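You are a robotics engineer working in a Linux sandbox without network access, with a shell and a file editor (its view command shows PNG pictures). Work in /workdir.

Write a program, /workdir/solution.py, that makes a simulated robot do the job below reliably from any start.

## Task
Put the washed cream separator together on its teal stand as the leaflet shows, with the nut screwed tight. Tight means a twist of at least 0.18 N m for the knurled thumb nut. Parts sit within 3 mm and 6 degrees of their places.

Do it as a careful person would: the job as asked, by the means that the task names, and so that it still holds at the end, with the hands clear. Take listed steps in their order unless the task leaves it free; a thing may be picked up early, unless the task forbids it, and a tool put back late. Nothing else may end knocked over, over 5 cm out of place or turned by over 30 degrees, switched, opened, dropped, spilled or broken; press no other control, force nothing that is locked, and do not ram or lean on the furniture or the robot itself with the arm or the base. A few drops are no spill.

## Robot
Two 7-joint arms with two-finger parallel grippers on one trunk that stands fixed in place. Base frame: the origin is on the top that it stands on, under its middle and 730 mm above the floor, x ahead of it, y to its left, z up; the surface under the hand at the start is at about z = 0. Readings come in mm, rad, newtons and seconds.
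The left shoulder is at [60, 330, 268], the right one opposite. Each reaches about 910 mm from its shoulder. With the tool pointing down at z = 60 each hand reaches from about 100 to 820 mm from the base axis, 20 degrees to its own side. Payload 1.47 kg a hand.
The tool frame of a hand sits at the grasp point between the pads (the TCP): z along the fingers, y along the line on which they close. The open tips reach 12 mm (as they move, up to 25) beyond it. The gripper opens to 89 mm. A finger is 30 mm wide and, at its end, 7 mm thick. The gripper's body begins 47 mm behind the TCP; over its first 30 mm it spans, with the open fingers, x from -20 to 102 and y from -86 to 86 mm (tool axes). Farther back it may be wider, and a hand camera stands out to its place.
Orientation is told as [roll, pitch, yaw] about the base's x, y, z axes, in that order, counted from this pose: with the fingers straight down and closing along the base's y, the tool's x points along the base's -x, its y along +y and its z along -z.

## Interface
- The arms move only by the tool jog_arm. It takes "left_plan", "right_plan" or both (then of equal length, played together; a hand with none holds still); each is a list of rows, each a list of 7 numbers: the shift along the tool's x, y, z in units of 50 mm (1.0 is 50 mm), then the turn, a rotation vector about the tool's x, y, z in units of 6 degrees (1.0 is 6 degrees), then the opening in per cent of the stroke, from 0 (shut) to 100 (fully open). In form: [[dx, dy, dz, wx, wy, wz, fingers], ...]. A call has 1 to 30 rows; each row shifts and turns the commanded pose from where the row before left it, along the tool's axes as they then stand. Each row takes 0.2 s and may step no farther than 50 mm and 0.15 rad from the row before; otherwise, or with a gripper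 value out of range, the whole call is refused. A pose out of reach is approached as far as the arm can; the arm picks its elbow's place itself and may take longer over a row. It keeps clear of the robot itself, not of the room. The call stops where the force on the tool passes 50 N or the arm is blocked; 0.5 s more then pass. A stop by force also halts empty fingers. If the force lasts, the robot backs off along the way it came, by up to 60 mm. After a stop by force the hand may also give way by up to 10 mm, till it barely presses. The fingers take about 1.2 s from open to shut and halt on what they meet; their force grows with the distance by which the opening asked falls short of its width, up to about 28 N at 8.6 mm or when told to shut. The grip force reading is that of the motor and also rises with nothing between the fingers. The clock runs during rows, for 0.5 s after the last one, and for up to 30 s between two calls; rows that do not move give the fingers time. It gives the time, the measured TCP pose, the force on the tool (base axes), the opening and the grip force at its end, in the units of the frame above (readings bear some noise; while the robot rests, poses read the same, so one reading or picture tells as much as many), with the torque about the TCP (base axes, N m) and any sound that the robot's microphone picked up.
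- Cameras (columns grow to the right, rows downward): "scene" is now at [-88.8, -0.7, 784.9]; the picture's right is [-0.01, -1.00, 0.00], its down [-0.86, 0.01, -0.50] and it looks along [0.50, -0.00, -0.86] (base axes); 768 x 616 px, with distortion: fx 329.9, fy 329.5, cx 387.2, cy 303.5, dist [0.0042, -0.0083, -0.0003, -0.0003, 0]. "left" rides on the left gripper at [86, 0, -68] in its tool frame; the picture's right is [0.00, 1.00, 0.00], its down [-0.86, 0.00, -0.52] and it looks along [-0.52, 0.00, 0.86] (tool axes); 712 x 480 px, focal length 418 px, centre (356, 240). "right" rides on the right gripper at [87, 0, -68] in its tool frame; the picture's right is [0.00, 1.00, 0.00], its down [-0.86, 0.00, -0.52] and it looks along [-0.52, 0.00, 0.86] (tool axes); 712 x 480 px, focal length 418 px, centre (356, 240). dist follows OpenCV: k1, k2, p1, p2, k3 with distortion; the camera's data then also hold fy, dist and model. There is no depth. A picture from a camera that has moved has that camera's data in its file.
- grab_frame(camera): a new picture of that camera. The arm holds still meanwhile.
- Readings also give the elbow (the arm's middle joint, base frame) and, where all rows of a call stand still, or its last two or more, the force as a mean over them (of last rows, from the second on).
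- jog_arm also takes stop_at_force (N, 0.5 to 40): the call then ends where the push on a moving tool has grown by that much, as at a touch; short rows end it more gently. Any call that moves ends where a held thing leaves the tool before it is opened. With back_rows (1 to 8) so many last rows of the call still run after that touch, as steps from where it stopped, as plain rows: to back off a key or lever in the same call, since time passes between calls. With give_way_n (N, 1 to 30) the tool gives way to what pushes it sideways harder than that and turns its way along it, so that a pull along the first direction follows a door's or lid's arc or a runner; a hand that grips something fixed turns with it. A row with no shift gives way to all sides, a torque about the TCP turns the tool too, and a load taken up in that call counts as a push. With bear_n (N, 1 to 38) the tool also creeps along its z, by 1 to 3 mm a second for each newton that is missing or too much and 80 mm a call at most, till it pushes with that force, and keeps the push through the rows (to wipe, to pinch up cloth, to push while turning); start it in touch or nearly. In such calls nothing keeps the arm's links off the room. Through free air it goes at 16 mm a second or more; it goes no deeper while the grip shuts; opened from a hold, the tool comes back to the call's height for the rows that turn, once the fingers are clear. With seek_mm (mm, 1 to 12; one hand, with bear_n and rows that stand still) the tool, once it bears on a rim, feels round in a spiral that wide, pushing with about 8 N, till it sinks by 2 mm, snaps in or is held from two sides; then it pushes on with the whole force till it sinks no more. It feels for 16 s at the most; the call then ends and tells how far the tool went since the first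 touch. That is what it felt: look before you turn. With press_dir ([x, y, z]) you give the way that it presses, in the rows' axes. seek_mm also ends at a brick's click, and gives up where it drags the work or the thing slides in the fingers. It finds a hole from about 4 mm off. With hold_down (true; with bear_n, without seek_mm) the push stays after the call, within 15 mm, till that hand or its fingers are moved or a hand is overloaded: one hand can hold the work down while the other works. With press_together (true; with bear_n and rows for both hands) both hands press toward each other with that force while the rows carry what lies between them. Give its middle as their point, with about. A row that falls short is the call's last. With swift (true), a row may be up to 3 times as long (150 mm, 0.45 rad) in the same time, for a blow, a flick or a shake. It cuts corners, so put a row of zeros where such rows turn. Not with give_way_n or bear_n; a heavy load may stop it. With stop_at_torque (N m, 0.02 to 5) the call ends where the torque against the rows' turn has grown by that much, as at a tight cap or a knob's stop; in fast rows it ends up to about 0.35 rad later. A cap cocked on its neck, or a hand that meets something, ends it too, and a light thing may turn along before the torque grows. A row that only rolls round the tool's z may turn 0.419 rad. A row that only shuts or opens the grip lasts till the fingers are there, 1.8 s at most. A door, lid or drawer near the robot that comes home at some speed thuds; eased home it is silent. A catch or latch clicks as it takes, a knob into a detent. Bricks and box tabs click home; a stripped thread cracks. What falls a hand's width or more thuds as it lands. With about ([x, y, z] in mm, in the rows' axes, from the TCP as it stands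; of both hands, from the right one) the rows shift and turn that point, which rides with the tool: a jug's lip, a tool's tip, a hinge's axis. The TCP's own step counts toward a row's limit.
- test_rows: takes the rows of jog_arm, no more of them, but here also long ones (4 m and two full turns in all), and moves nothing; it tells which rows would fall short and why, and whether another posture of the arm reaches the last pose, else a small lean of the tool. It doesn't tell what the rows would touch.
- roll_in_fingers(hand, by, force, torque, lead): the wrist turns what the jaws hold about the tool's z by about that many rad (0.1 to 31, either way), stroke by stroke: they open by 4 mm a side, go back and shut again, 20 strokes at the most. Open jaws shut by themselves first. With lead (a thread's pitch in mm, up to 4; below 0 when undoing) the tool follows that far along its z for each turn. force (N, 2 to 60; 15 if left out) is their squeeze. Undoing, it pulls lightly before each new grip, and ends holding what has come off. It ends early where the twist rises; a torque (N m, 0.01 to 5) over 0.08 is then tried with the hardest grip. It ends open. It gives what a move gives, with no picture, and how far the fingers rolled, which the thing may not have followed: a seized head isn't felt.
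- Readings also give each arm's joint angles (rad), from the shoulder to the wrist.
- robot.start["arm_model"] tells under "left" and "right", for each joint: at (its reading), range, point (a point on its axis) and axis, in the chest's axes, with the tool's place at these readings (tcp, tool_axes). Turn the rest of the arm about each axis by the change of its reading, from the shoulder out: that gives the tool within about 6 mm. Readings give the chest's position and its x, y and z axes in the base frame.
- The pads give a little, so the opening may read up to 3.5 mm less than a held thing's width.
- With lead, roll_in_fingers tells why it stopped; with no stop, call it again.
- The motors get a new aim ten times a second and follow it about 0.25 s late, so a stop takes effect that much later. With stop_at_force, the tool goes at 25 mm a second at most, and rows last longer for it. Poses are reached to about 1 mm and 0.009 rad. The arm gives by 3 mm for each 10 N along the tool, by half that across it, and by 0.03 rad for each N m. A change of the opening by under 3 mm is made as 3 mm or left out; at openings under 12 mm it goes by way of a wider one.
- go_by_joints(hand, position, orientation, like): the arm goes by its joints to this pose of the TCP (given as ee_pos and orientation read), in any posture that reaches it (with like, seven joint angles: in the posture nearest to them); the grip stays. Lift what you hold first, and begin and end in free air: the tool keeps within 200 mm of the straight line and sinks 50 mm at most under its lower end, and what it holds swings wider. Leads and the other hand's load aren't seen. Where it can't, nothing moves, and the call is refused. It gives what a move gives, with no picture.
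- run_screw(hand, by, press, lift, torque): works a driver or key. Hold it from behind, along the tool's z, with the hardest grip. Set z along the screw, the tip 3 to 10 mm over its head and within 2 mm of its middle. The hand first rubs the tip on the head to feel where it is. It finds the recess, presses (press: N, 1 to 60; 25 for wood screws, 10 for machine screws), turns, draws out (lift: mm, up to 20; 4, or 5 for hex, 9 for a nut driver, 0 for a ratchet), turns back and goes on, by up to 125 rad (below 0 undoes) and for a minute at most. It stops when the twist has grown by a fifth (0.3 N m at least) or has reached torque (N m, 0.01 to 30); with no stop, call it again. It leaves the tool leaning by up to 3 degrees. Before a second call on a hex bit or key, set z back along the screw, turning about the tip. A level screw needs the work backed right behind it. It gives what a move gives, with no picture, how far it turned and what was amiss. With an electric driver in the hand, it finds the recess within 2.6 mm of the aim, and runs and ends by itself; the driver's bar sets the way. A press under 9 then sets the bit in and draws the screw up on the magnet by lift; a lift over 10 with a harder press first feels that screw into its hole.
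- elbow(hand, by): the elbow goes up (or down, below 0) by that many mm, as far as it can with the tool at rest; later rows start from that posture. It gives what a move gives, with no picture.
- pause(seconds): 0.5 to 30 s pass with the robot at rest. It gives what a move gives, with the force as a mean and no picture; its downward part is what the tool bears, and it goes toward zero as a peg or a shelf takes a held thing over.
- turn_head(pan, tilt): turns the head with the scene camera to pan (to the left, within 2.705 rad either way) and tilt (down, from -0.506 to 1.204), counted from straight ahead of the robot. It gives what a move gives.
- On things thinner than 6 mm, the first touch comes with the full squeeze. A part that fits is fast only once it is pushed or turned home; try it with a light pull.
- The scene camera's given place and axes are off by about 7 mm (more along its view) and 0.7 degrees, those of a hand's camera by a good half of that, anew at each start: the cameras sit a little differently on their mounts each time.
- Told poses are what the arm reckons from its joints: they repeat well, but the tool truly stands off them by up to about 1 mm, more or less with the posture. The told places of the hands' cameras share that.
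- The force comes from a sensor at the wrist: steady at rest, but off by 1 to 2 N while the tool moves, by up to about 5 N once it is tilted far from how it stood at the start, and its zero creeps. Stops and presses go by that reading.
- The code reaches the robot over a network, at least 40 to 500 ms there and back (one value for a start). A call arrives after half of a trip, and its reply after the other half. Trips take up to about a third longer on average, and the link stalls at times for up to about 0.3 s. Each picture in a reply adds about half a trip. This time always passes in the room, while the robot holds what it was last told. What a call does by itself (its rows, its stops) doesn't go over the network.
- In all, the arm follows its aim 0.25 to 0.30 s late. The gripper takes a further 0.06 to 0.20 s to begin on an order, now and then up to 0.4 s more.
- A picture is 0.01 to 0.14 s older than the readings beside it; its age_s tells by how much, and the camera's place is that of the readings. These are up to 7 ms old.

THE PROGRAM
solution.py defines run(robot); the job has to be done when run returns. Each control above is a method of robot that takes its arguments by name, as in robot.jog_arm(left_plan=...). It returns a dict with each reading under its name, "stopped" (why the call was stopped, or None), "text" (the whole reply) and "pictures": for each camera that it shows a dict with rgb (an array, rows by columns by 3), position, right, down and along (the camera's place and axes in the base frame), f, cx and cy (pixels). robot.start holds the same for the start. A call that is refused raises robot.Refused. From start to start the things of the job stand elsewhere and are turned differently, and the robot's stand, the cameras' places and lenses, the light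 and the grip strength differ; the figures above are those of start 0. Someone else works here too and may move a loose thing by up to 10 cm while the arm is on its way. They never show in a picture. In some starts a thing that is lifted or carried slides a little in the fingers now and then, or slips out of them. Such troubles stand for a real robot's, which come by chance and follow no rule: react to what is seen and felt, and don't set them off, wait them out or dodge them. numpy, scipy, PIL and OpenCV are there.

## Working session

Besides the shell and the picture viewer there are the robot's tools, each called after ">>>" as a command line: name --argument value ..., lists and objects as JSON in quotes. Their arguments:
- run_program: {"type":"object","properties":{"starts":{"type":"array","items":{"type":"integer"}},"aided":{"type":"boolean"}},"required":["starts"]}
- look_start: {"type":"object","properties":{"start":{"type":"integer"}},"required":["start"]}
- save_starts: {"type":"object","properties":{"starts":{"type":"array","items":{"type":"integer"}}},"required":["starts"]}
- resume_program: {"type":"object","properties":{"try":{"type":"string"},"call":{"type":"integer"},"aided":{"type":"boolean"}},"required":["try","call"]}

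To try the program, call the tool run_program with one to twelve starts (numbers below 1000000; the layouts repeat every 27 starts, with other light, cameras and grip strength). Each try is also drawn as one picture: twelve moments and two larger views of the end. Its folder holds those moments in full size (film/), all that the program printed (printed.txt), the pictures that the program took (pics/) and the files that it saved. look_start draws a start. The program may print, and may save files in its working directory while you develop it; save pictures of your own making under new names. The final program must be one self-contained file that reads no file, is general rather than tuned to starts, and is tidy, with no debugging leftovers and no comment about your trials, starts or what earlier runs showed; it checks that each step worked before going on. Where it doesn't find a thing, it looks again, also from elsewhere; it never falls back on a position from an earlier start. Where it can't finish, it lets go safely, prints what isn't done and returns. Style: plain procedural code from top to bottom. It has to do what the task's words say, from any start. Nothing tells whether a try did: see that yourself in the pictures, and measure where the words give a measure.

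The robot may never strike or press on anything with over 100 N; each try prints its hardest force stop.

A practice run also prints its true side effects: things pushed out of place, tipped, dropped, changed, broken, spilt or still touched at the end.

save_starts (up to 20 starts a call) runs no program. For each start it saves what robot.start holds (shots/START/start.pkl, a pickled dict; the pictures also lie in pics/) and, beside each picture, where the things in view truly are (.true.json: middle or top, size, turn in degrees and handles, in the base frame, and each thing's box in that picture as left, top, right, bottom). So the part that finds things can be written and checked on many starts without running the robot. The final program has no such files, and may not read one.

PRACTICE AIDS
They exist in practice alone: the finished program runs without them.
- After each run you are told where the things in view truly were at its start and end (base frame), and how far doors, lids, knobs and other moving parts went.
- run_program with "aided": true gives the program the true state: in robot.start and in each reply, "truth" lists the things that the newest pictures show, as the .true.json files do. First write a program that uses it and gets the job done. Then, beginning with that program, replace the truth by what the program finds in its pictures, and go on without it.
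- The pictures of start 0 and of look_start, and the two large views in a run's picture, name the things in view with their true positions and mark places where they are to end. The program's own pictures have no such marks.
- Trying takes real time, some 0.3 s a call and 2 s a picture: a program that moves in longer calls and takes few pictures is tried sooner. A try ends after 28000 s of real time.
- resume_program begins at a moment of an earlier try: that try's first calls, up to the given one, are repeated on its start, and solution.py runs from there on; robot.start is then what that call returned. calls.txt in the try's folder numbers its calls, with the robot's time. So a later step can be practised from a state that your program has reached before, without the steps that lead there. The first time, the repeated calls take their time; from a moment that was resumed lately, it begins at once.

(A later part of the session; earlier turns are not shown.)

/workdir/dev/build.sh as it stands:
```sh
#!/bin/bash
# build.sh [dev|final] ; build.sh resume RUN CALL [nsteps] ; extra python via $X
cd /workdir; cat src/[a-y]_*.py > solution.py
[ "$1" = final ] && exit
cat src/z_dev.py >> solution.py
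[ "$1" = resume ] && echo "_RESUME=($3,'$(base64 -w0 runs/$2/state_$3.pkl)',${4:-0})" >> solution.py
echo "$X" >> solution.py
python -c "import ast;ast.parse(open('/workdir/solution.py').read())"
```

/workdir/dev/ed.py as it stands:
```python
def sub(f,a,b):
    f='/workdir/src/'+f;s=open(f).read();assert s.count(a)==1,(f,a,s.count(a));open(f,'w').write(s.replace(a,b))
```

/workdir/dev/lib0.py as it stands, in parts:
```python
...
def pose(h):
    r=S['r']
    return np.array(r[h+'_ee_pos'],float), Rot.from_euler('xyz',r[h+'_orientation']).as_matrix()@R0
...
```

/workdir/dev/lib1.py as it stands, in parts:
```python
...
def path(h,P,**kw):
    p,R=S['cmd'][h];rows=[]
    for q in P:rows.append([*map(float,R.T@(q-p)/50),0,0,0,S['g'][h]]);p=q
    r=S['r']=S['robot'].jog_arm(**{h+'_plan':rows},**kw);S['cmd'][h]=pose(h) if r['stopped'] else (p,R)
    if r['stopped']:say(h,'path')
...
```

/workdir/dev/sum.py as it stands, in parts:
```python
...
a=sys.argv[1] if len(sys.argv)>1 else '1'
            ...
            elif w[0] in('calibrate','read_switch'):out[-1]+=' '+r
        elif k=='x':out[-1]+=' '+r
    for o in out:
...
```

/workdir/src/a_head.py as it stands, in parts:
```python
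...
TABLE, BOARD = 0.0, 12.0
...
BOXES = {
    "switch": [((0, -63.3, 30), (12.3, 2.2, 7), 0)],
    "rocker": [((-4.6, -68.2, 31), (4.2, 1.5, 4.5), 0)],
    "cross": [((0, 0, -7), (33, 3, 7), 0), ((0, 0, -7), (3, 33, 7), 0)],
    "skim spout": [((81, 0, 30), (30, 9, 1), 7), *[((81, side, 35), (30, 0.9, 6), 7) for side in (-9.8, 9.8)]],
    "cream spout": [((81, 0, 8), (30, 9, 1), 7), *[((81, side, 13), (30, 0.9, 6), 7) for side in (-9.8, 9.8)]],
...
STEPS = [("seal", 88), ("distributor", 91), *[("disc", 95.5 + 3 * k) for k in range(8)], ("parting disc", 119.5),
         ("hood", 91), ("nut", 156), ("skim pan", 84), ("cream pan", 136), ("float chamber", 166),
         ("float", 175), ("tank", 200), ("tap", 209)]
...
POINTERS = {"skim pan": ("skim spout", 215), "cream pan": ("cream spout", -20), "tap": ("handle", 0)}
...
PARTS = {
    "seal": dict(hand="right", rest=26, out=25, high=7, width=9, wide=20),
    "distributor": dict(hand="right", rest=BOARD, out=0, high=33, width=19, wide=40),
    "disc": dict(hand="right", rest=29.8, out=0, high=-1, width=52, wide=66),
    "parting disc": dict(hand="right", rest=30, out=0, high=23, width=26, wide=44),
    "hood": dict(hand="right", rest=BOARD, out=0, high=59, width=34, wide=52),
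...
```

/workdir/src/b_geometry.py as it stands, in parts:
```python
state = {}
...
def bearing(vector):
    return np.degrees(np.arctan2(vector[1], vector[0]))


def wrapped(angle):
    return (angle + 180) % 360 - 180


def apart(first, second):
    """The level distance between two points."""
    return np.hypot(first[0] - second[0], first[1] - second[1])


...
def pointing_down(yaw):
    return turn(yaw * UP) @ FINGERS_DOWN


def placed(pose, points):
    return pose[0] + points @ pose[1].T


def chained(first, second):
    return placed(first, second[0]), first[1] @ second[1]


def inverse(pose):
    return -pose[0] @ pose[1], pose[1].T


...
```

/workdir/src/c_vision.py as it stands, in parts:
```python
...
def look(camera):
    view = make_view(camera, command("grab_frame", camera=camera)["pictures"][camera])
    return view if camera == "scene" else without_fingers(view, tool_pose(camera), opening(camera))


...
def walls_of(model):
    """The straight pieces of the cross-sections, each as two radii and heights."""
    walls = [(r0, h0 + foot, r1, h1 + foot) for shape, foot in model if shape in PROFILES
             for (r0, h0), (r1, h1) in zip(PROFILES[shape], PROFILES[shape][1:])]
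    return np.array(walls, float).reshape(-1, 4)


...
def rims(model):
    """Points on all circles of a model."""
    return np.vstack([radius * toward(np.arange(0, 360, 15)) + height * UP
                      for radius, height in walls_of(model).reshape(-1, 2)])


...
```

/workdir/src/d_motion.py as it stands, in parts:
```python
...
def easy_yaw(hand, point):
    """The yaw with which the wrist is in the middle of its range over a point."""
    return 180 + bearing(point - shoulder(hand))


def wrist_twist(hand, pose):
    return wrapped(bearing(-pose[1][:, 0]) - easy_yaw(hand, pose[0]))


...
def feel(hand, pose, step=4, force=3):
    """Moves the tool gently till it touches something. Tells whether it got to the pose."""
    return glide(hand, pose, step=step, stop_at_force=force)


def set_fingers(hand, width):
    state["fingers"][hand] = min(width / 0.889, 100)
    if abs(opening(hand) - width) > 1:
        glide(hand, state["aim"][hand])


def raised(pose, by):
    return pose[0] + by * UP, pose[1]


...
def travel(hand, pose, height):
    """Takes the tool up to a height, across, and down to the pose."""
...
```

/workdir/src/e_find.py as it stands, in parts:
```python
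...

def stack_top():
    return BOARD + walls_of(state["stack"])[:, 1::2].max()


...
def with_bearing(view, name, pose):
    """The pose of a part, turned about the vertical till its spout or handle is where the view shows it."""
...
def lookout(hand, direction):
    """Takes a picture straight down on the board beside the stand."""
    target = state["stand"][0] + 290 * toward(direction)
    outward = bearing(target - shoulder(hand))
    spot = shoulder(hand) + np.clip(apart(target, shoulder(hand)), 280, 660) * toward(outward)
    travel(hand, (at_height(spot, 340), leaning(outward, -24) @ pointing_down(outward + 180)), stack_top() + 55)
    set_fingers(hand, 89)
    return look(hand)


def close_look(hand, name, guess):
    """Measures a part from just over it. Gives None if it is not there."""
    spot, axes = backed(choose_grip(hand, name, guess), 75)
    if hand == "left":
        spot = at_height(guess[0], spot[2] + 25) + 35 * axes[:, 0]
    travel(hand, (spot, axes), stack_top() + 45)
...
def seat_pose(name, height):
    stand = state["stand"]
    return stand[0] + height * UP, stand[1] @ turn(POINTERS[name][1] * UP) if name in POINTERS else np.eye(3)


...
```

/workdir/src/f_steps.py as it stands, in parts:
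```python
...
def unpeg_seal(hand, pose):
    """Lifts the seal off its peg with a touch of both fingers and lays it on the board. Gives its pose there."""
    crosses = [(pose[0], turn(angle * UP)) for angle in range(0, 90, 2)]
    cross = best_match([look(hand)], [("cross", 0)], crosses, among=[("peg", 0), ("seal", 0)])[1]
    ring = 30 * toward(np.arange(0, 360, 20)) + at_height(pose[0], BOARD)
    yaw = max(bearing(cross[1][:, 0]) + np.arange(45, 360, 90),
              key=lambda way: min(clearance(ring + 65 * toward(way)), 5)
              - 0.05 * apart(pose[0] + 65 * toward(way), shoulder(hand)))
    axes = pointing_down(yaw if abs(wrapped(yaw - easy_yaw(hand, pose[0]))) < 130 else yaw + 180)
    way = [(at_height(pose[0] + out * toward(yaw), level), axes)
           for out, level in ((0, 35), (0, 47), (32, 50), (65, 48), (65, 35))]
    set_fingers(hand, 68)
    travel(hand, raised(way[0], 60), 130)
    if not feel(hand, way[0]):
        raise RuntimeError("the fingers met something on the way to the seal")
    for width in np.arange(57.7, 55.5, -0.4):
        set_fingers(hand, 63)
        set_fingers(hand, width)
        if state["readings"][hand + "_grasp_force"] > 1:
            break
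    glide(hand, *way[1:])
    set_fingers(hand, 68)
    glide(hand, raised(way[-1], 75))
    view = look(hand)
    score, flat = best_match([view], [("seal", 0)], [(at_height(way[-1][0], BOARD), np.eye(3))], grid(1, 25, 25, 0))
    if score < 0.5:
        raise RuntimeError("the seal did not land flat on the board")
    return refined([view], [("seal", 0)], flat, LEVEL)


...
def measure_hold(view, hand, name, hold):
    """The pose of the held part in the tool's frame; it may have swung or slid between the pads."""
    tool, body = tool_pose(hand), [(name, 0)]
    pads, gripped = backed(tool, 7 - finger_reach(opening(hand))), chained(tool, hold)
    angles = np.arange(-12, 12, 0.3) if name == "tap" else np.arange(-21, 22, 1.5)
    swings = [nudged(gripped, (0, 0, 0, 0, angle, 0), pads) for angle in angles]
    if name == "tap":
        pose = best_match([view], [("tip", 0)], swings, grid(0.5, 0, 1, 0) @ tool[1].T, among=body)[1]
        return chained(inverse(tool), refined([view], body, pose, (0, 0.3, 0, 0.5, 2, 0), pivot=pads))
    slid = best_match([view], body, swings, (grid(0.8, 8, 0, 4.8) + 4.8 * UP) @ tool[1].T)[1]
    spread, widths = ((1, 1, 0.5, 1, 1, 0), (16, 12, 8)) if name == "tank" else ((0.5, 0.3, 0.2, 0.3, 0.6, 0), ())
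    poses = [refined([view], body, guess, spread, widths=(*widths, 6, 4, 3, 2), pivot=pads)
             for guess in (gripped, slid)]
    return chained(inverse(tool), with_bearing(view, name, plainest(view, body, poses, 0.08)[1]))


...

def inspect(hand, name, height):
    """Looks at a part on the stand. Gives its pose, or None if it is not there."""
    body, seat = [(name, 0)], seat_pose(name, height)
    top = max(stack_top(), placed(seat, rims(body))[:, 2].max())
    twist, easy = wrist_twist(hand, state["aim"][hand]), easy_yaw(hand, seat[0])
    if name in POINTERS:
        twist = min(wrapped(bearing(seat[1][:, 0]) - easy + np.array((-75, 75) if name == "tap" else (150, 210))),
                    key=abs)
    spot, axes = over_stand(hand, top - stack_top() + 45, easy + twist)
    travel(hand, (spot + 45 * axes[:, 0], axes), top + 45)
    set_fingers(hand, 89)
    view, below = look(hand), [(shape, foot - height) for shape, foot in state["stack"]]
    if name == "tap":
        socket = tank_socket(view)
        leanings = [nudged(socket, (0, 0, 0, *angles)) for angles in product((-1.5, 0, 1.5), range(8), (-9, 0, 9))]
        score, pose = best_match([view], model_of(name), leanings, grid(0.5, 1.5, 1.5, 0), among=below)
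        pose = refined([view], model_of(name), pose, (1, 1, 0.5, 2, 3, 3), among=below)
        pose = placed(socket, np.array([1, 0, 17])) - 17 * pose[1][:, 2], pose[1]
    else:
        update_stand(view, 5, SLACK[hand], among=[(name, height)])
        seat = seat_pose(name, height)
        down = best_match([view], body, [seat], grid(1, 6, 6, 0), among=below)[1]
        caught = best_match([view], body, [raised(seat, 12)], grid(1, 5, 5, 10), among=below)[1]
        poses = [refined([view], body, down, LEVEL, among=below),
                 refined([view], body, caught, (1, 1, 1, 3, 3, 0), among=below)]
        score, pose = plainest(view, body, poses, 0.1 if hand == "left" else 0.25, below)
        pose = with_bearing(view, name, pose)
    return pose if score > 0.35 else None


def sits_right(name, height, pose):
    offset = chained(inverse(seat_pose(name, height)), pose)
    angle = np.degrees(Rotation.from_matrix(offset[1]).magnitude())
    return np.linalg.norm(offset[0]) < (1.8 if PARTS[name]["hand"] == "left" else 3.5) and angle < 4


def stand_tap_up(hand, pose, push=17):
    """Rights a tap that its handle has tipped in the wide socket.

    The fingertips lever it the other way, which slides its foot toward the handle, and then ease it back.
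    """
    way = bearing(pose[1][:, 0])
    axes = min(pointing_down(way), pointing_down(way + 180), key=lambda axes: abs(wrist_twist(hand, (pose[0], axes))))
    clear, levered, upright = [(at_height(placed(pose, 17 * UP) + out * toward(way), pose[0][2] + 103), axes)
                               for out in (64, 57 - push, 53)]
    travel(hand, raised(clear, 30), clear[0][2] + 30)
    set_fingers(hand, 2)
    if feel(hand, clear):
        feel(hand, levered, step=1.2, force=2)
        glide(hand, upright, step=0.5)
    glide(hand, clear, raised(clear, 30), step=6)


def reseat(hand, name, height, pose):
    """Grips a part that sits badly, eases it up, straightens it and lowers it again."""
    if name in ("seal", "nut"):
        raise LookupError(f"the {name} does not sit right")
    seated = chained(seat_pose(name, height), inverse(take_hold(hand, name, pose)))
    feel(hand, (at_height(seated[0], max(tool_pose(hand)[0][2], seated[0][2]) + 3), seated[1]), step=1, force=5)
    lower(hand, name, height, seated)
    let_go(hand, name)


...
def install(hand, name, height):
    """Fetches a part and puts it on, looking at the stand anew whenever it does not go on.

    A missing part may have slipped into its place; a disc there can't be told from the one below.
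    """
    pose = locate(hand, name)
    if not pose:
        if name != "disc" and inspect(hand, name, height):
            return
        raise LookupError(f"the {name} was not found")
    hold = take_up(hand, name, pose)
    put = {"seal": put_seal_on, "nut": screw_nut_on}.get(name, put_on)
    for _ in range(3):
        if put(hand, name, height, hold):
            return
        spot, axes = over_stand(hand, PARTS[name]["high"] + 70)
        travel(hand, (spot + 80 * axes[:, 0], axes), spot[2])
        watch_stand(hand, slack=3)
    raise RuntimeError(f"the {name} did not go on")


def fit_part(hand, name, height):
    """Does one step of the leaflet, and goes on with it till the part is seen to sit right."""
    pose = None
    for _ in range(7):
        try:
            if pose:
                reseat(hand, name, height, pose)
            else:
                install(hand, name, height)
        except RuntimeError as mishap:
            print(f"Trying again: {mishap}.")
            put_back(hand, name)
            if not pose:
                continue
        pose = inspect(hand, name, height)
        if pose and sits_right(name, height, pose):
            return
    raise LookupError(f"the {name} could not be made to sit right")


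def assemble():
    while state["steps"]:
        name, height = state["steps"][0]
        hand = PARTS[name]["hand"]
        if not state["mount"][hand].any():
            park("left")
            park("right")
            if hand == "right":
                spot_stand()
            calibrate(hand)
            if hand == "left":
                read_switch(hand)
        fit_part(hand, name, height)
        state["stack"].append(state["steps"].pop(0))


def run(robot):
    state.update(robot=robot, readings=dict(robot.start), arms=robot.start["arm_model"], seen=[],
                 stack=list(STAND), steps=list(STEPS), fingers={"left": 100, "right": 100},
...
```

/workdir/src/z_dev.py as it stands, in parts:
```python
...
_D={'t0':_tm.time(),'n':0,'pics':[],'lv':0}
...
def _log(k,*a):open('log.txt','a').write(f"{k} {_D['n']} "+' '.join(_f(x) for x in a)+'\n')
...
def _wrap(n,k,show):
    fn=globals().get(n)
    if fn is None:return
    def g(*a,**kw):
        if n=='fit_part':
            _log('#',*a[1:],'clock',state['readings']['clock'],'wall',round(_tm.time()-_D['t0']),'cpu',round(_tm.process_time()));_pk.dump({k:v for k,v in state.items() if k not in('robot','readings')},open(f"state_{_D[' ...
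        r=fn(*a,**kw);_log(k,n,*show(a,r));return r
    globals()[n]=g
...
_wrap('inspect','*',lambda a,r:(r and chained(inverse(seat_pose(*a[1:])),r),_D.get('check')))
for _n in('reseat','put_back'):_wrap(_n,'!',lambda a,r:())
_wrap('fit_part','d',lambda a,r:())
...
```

```bash
cd /workdir; cat > /tmp/e.py <<'E'
import sys; sys.path.insert(0,'dev')
from ed import sub
sub('f_steps.py','''def inspect(hand, name, height):
    """Looks at a part on the stand. Gives its pose, or None if it is not there."""
    body, seat = [(name, 0)], seat_pose(name, height)
    top = max(stack_top(), placed(seat, rims(body))[:, 2].max())
''','''def look_at_seat(hand, name, height):
    """Takes a picture of a part's place on the stand, from a side that shows its spout or handle."""
    seat = seat_pose(name, height)
    top = max(stack_top(), placed(seat, rims([(name, 0)]))[:, 2].max())
''')
sub('f_steps.py','''    view, below = look(hand), [(shape, foot - height) for shape, foot in state["stack"]]
''','''    return look(hand)


def inspect(hand, name, height):
    """Looks at a part on the stand. Gives its pose, or None if it is not there."""
    view = look_at_seat(hand, name, height)
    body, below = [(name, 0)], [(shape, foot - height) for shape, foot in state["stack"]]
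''')
sub('f_steps.py','''def sits_right(name, height, pose):
''','''def leans(pose):
    return pose[1][2, 2] < np.cos(np.radians(2.7))


def sits_right(name, height, pose):
''')
sub('f_steps.py','''    return np.linalg.norm(offset[0]) < (1.8''','''    if name == "tap":
        return angle < 4.5 and not leans(pose)
    return np.linalg.norm(offset[0]) < (1.8''')
sub('f_steps.py','pose, push=17)','pose)')
sub('f_steps.py','57 - push','40.3')
sub('f_steps.py','''    axes = min(pointing_down(way), pointing_down(way + 180), key=lambda axes: abs(wrist_twist(hand, (pose[0], axes))))
''','''    axes = pointing_along(hand, pose[0], way)
''')
sub('f_steps.py','''    axes = pointing_down(yaw if abs(wrapped(yaw - easy_yaw(hand, pose[0]))) < 130 else yaw + 180)
''','''    axes = pointing_along(hand, pose[0], yaw)
''')
sub('d_motion.py','''def wrist_twist(''','''def pointing_along(hand, point, yaw):
    """Tool axes with this yaw over a point, or with the opposite one if the wrist would be near its stop."""
    return pointing_down(yaw if abs(wrapped(yaw - easy_yaw(hand, point))) < 130 else yaw + 180)


def wrist_twist(''')
sub('f_steps.py','''def reseat(hand''','''def true_spout(hand, name, height):
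    """Checks that a pan has not turned under the parts above it. If it has, closing fingers sweep its spout back."""
    seat = seat_pose(name, height)
    spot = placed(seat, np.add(BOXES[POINTERS[name][0]][0][0], (20, 0, 27)))
    tool = spot, pointing_along(hand, spot, bearing(-seat[1][:, 0]))
    for _ in range(4):
        if sits_right(name, height, with_bearing(look_at_seat(hand, name, height), name, seat)):
            return
        set_fingers(hand, 70)
        travel(hand, raised(tool, 75), stack_top() + 45)
        if feel(hand, tool):
            for width in range(46, 21, -4):
                set_fingers(hand, width)
        set_fingers(hand, 70)
    raise LookupError(f"the {name} has turned out of its place")


def reseat(hand''')
sub('f_steps.py','''            if pose:
                reseat(hand, name, height, pose)
            else:
                install(hand, name, height)
''','''            if not pose:
                install(hand, name, height)
            elif name == "tap" and leans(pose):
                stand_tap_up(hand, pose)
            else:
                reseat(hand, name, height, pose)
''')
sub('f_steps.py','''        state["stack"].append(state["steps"].pop(0))
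''','''        state["stack"].append(state["steps"].pop(0))
        if name == "float chamber":
            for pan in ("skim pan", "cream pan"):
                true_spout(hand, pan, dict(STEPS)[pan])
''')
sub('z_dev.py',"for _n in('reseat','put_back')","_wrap('sits_right','x',lambda a,r:(r,bearing(chained(inverse(seat_pose(*a[:2])),a[2])[1][:,0])) if a[0] in POINTERS else (r,))\n_wrap('stand_tap_up','x',lambda a,r:())\nfor _n in('reseat','put_back')")
E
python /tmp/e.py; sed -i "s/elif k=='x':out\[-1\]+=' '+r/elif k=='x':out[-1]+=' '+r.replace('sits_right True','ok').replace('sits_right False','!BAD')/" dev/sum.py
cat > dev/x_spout.py <<'E'
def _tr():
    T=_D['pics'][-1]['truth'];st=[x for x in T if 'stand' in x['name']][0]
    return ' '.join(f"{x['name'].split()[-2][:5]}:{wrapped(x['yaw']-st['yaw']):.0f}"+(f"d{apart(x['centre'],st['centre']):.1f}" if 'cham' in x['name'] else '') for x in T if ' pan' in x['name'] or 'chamber' in x['name'])
def assemble():
    fit_part('left',*state['steps'][0]);state['stack'].append(state['steps'].pop(0))
    for a,b in((0,0),(0,-8),(0,0),(0,12),(0,0),(8,0),(0,0),(-7,0),(0,0)):
        _log('#','trial',a,b)
        POINTERS['skim pan']=('skim spout',215+a);POINTERS['cream pan']=('cream spout',-20+b)
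        for pan in('skim pan','cream pan'):true_spout('left',pan,dict(STEPS)[pan]);_log('x',_tr())
E
X="$(cat dev/x_spout.py)" dev/build.sh resume 047_start82 70
```

```text
(no output)
```

>>> resume_program --try "047_start82" --call 70 --aided true

```text
start 82: the program ran to its end; ended at 602 s after 249 calls; force stops 0; side effects: none; picture: runs/048_start82/film.png
truly, at the start (base frame, mm): separator stand middle [424.0, -71.0, 96.0], turned 135.0 degrees; rubber bowl seal middle [636.0, -70.0, 28.0], turned 135.0 degrees; milk distributor middle [699.0, -133.0, 35.0], turned 135.0 degrees; cone disc middle [761.0, -195.0, 36.0], turned 135.0 degrees; cone disc middle [823.0, -257.0, 36.0], turned 135.0 degrees; cone disc middle [562.0, -145.0, 36.0], turned 135.0 degrees; cone disc middle [624.0, -207.0, 36.0], turned 135.0 degrees; cone disc middle [687.0, -269.0, 36.0], turned 135.0 degrees; cone disc middle [488.0, -219.0, 36.0], turned 135.0 degrees; cone disc middle [550.0, -281.0, 36.0], turned 135.0 degrees; cone disc middle [612.0, -343.0, 36.0], turned 135.0 degrees; brass parting disc middle [675.0, -406.0, 44.0], turned 135.0 degrees; bowl hood middle [749.0, -331.0, 45.0], turned 135.0 degrees; skim milk pan middle [255.0, 21.0, 41.0], turned -45.0 degrees; cream pan middle [370.0, 118.0, 30.0], turned -25.0 degrees; float chamber middle [254.0, 311.0, 32.0], turned 135.0 degrees
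truly, at the end (base frame, mm): separator stand middle [424.0, -71.0, 96.0], turned 135.0 degrees; rubber bowl seal middle [636.0, -70.0, 28.0], turned 135.0 degrees; milk distributor middle [699.0, -133.0, 35.0], turned 135.0 degrees; cone disc middle [761.0, -195.0, 36.0], turned 135.0 degrees; cone disc middle [823.0, -257.0, 36.0], turned 135.0 degrees; cone disc middle [562.0, -145.0, 36.0], turned 135.0 degrees; cone disc middle [624.0, -207.0, 36.0], turned 135.0 degrees; cone disc middle [687.0, -269.0, 36.0], turned 135.0 degrees; cone disc middle [488.0, -219.0, 36.0], turned 135.0 degrees; cone disc middle [550.0, -281.0, 36.0], turned 135.0 degrees; cone disc middle [612.0, -343.0, 36.0], turned 135.0 degrees; brass parting disc middle [675.0, -406.0, 44.0], turned 135.0 degrees; bowl hood middle [749.0, -331.0, 45.0], turned 135.0 degrees; skim milk pan middle [454.0, -75.0, 125.0], turned -10.0 degrees; cream pan middle [412.0, -43.0, 166.0], turned 116.0 degrees; float chamber middle [421.0, -70.0, 201.0], turned 130.0 degrees
```

```bash
cd /workdir; W=400 python dev/sum.py 048
```

```text
>> 048_start82
  70 float chamber 166: v0.85 h<0.2 -47.3 50.8 t0.0 0.85 t228.5 I<-0.4 0.1 0.0 t0.0 y0.0> 0.83 T[424,-70,198] z[178,218] t0 y135 ok
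  91 trial 0 0: ok -0.00 milk:-144 cream:-20 float:0d1.0 ok -0.50 milk:-144 cream:-20 float:0d1.0
  95 trial 0 -8: ok -0.00 milk:-144 cream:-20 float:0d1.0 !BAD 8.00 ok -0.50 milk:-145 cream:-27 float:-6d1.4
  115 trial 0 0: ok -0.50 milk:-145 cream:-27 float:-6d1.4 !BAD -8.50 ok 0.00 milk:-143 cream:-21 float:-8d7.1
  135 trial 0 12: ok 1.00 milk:-143 cream:-21 float:-8d7.1 !BAD -11.50 ok 0.00 milk:-142 cream:-9 float:4d6.3
  155 trial 0 0: ok 1.50 milk:-142 cream:-9 float:4d6.3 !BAD 12.00 ok -0.50 milk:-143 cream:-19 float:-7d4.1
  175 trial 8 0: !BAD -7.00 ok -0.00 milk:-137 cream:-13 float:-1d4.5 !BAD 5.00 ok -0.50 milk:-137 cream:-19 float:-6d3.6
  211 trial 0 0: !BAD 8.00 ok -0.50 milk:-144 cream:-26 float:-12d3.2 !BAD -6.00 ok -0.50 milk:-144 cream:-21 float:-7d4.0
  247 trial -7 0: !BAD 6.50 ok 0.00 milk:-151 cream:-27 float:-13d4.0 !BAD -7.00 ok 0.00 milk:-151 cream:-21 float:-7d4.1
  283 trial 0 0: !BAD -7.00 ok -0.50 milk:-145 cream:-15 float:-1d4.1 !BAD 4.50 ok 0.00 milk:-145 cream:-19 float:-5d3.2
  319 END left 3 clock 601.00 wall 812 cpu 10:
```

```bash
cd /workdir; awk '$2>=98 && $2<=136' runs/048_start82/log.txt | cut -c1-160; ls runs/048_start82/film; tail -3 runs/048_start82/calls.txt
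```

```text
m 98 go_b <433.8 -26.4 262.9 t0.0 y-102.7> w 88.80 0.10 F [-0.4, 0.9, 0.5]
= 99 stand [424, -71, 96] z[12, 179] t0 y135
x 99 sits_right False 8.00
m 100 jog_ <434.2 -26.7 263.2 t0.0 y-102.8> w 69.90 0.10 F [-0.3, 0.8, 0.4]
m 101 go_b <394.1 26.0 263.2 t0.1 y107.3> w 69.90 0.00 F [-0.3, 0.6, 0.2]
m 102 jog_ <394.0 25.9 257.9 t0.1 y107.4> w 69.90 0.00 F [0.0, 0.6, 0.7]
m 103 jog_ <394.5 25.6 184.0 t0.1 y107.3> w 69.90 0.10 F [-0.1, 0.5, 0.8]
m 104 jog_ <394.2 25.8 183.6 t0.1 y107.3> w 46.00 0.00 F [0.0, 0.8, 0.6]
m 105 jog_ <394.2 25.7 183.6 t0.1 y107.3> w 42.10 0.00 F [0.0, 0.7, 0.7]
m 106 jog_ <394.2 25.8 183.6 t0.1 y107.3> w 38.00 0.00 F [0.0, 0.8, 0.6]
m 107 jog_ <394.2 25.8 183.6 t0.1 y107.3> w 34.00 0.00 F [0.1, 0.8, 0.6]
m 108 jog_ <394.2 25.7 183.6 t0.1 y107.3> w 29.90 0.00 F [0.1, 0.7, 0.7]
m 109 jog_ <394.2 25.7 183.5 t0.1 y107.3> w 26.00 0.10 F [0.0, 0.8, 0.6]
m 110 jog_ <394.2 25.7 183.5 t0.1 y107.4> w 22.30 0.40 F [0.0, 0.8, 0.7]
m 111 jog_ <394.2 25.7 183.5 t0.1 y107.4> w 69.90 0.00 F [0.1, 0.7, 0.7]
m 112 jog_ <394.1 25.8 264.4 t0.0 y107.4> w 69.90 0.10 F [0.0, 0.4, 0.3]
m 113 go_b <434.4 -26.8 263.3 t0.2 y-102.4> w 69.90 0.00 F [0.1, 0.8, 0.7]
m 114 jog_ <434.3 -26.7 263.3 t0.2 y-102.5> w 88.80 0.10 F [0.2, 0.6, 0.8]
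= 115 stand [424, -71, 96] z[12, 179] t0 y135
x 115 sits_right True -0.50
x 115 milk:-145 cream:-27 float:-6d1.4
# 115 trial 0 0
m 116 go_b <458.7 -99.3 263.2 t0.3 y140.2> w 88.80 0.10 F [0.0, 0.4, 0.5]
= 117 stand [424, -71, 96] z[12, 179] t0 y135
x 117 sits_right True -0.50
x 117 milk:-145 cream:-27 float:-6d1.4
m 118 go_b <428.0 -25.7 262.6 t0.2 y-94.7> w 88.80 0.10 F [0.1, 0.4, 0.7]
= 119 stand [424, -71, 96] z[12, 179] t0 y135
x 119 sits_right False -8.50
m 120 jog_ <428.1 -25.8 262.5 t0.2 y-94.8> w 69.90 0.00 F [0.1, 0.5, 0.7]
m 121 go_b <380.9 20.6 262.8 t0.3 y115.3> w 69.90 0.00 F [-0.3, 0.6, 0.8]
m 122 jog_ <381.0 20.9 257.3 t0.2 y115.3> w 69.90 0.00 F [-0.7, 0.8, 0.2]
m 123 jog_ <381.3 20.9 183.6 t0.2 y115.3> w 69.90 0.00 F [-0.1, 0.6, 0.9]
m 124 jog_ <381.3 20.9 183.8 t0.2 y115.3> w 46.00 0.10 F [-0.1, 0.7, 1.0]
m 125 jog_ <381.3 20.9 183.7 t0.2 y115.3> w 42.10 0.00 F [0.0, 0.8, 1.0]
m 126 jog_ <381.3 20.9 183.7 t0.2 y115.3> w 38.00 0.10 F [-0.1, 0.6, 1.0]
m 127 jog_ <381.3 20.9 183.7 t0.2 y115.3> w 34.00 0.00 F [-0.1, 0.7, 0.9]
m 128 jog_ <381.3 20.9 183.6 t0.2 y115.3> w 29.90 0.20 F [-0.1, 0.7, 0.9]
m 129 jog_ <381.4 20.9 183.6 t0.2 y115.3> w 26.00 0.00 F [0.0, 0.7, 0.9]
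m 130 jog_ <381.3 20.9 183.6 t0.2 y115.3> w 22.30 0.40 F [-0.3, 0.6, 1.0]
m 131 jog_ <381.3 20.9 183.5 t0.2 y115.3> w 69.90 0.00 F [-0.2, 0.7, 0.8]
m 132 jog_ <381.2 20.8 264.0 t0.2 y115.3> w 69.90 0.10 F [-0.3, 0.4, 0.1]
m 133 go_b <428.1 -25.6 263.1 t0.1 y-94.6> w 69.90 0.00 F [0.0, 0.2, 0.9]
m 134 jog_ <428.3 -25.5 262.8 t0.2 y-94.6> w 88.80 0.00 F [-0.1, 0.4, 0.7]
= 135 stand [424, -71, 96] z[12, 179] t0 y135
x 135 sits_right True 0.00
x 135 milk:-143 cream:-21 float:-8d7.1
# 135 trial 0 12
m 136 go_b <459.0 -99.2 263.0 t0.2 y140.5> w 88.80 0.20 F [-0.3, 0.0, 0.9]
00_0s.png
01_27s.png
02_49s.png
03_97s.png
04_129s.png
05_165s.png
06_210s.png
07_269s.png
08_335s.png
09_416s.png
10_514s.png
11_602s.png
317 599.6 s go_by_joints
318 601.0 s jog_arm
319 601.3 s grab_frame
```

View /workdir/runs/048_start82/film.png

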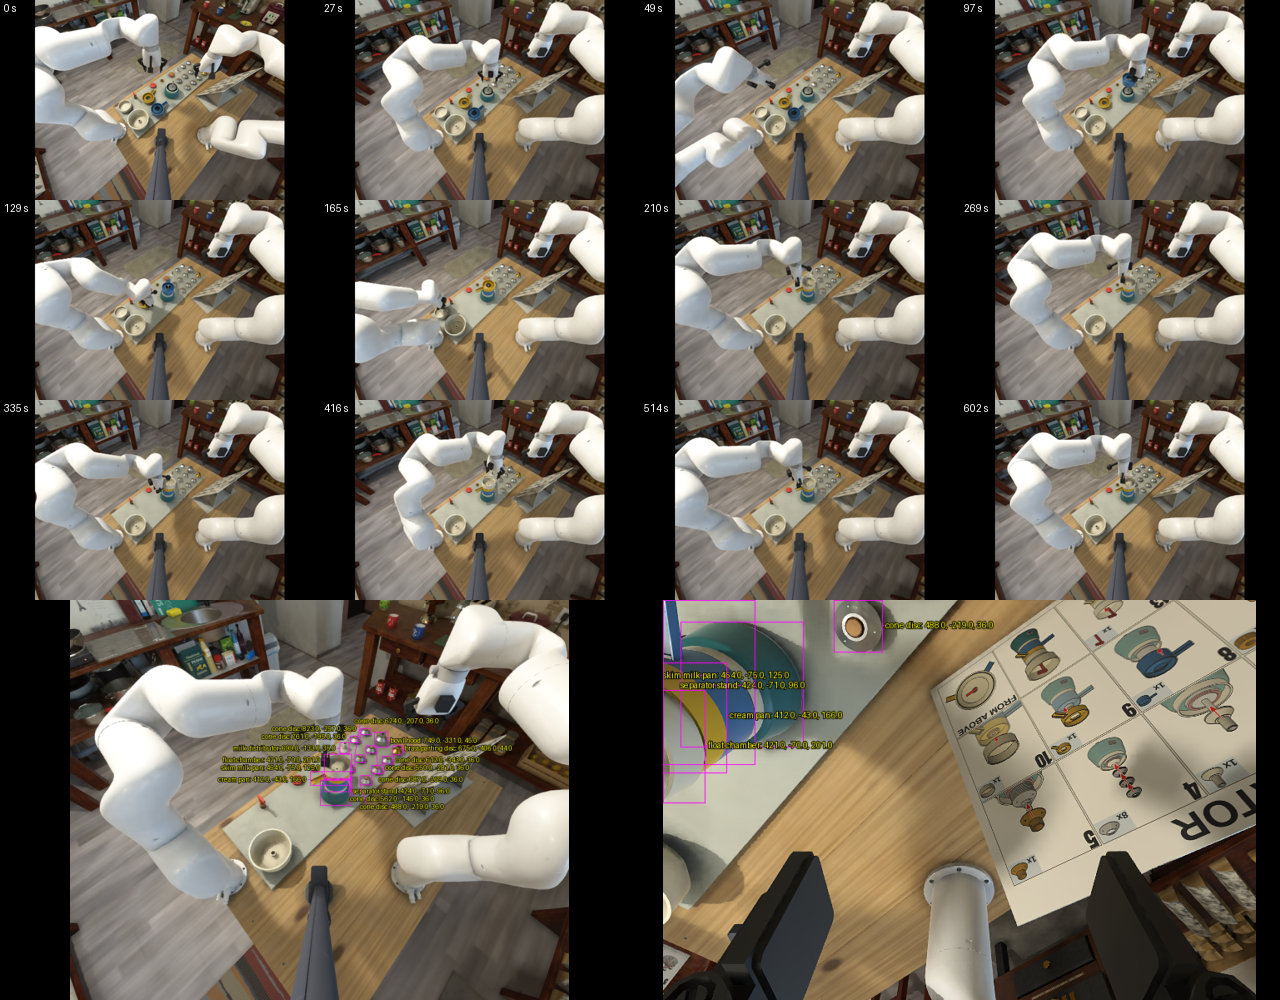

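```bash
cd /workdir; cat > /tmp/e.py <<'E'
import sys; sys.path.insert(0,'dev')
from ed import sub
sub('f_steps.py','''        if name == "float chamber":
            for pan in ("skim pan", "cream pan"):
                true_spout(hand, pan, dict(STEPS)[pan])
''','')
sub('f_steps.py','''                continue
        pose = inspect''','''                continue
        if name == "float chamber":
            for pan in ("skim pan", "cream pan"):
                true_spout(hand, pan, dict(STEPS)[pan])
        pose = inspect''')
sub('e_find.py','''def stack_top():
    return BOARD + walls_of(state["stack"])[:, 1::2].max()''','''def stack_top(*added):
    return BOARD + walls_of([*state["stack"], *added])[:, 1::2].max()''')
sub('f_steps.py','''    seat = seat_pose(name, height)
    top = max(stack_top(), placed(seat, rims([(name, 0)]))[:, 2].max())
''','''    seat, top = seat_pose(name, height), stack_top(state["steps"][0])
''')
sub('f_steps.py','travel(hand, raised(tool, 75), stack_top() + 45)','travel(hand, raised(tool, 75), stack_top(state["steps"][0]) + 45)')
sub('f_steps.py','''    if name == "tap":
        return angle < 4.5 and not leans(pose)
    return np.linalg.norm(offset[0]) < (1.8 if PARTS[name]["hand"] == "left" else 3.5) and angle < 4
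''','''    play = 1.8 if PARTS[name]["hand"] == "left" and name != "tap" else 3.5
    return np.linalg.norm(offset[0]) < play and angle < 4 and not (name == "tap" and leans(pose))
''')
E
python /tmp/e.py; dev/build.sh final; python dev/names.py | grep -v shadows; dev/build.sh
```

```text
unused set()
long []
```

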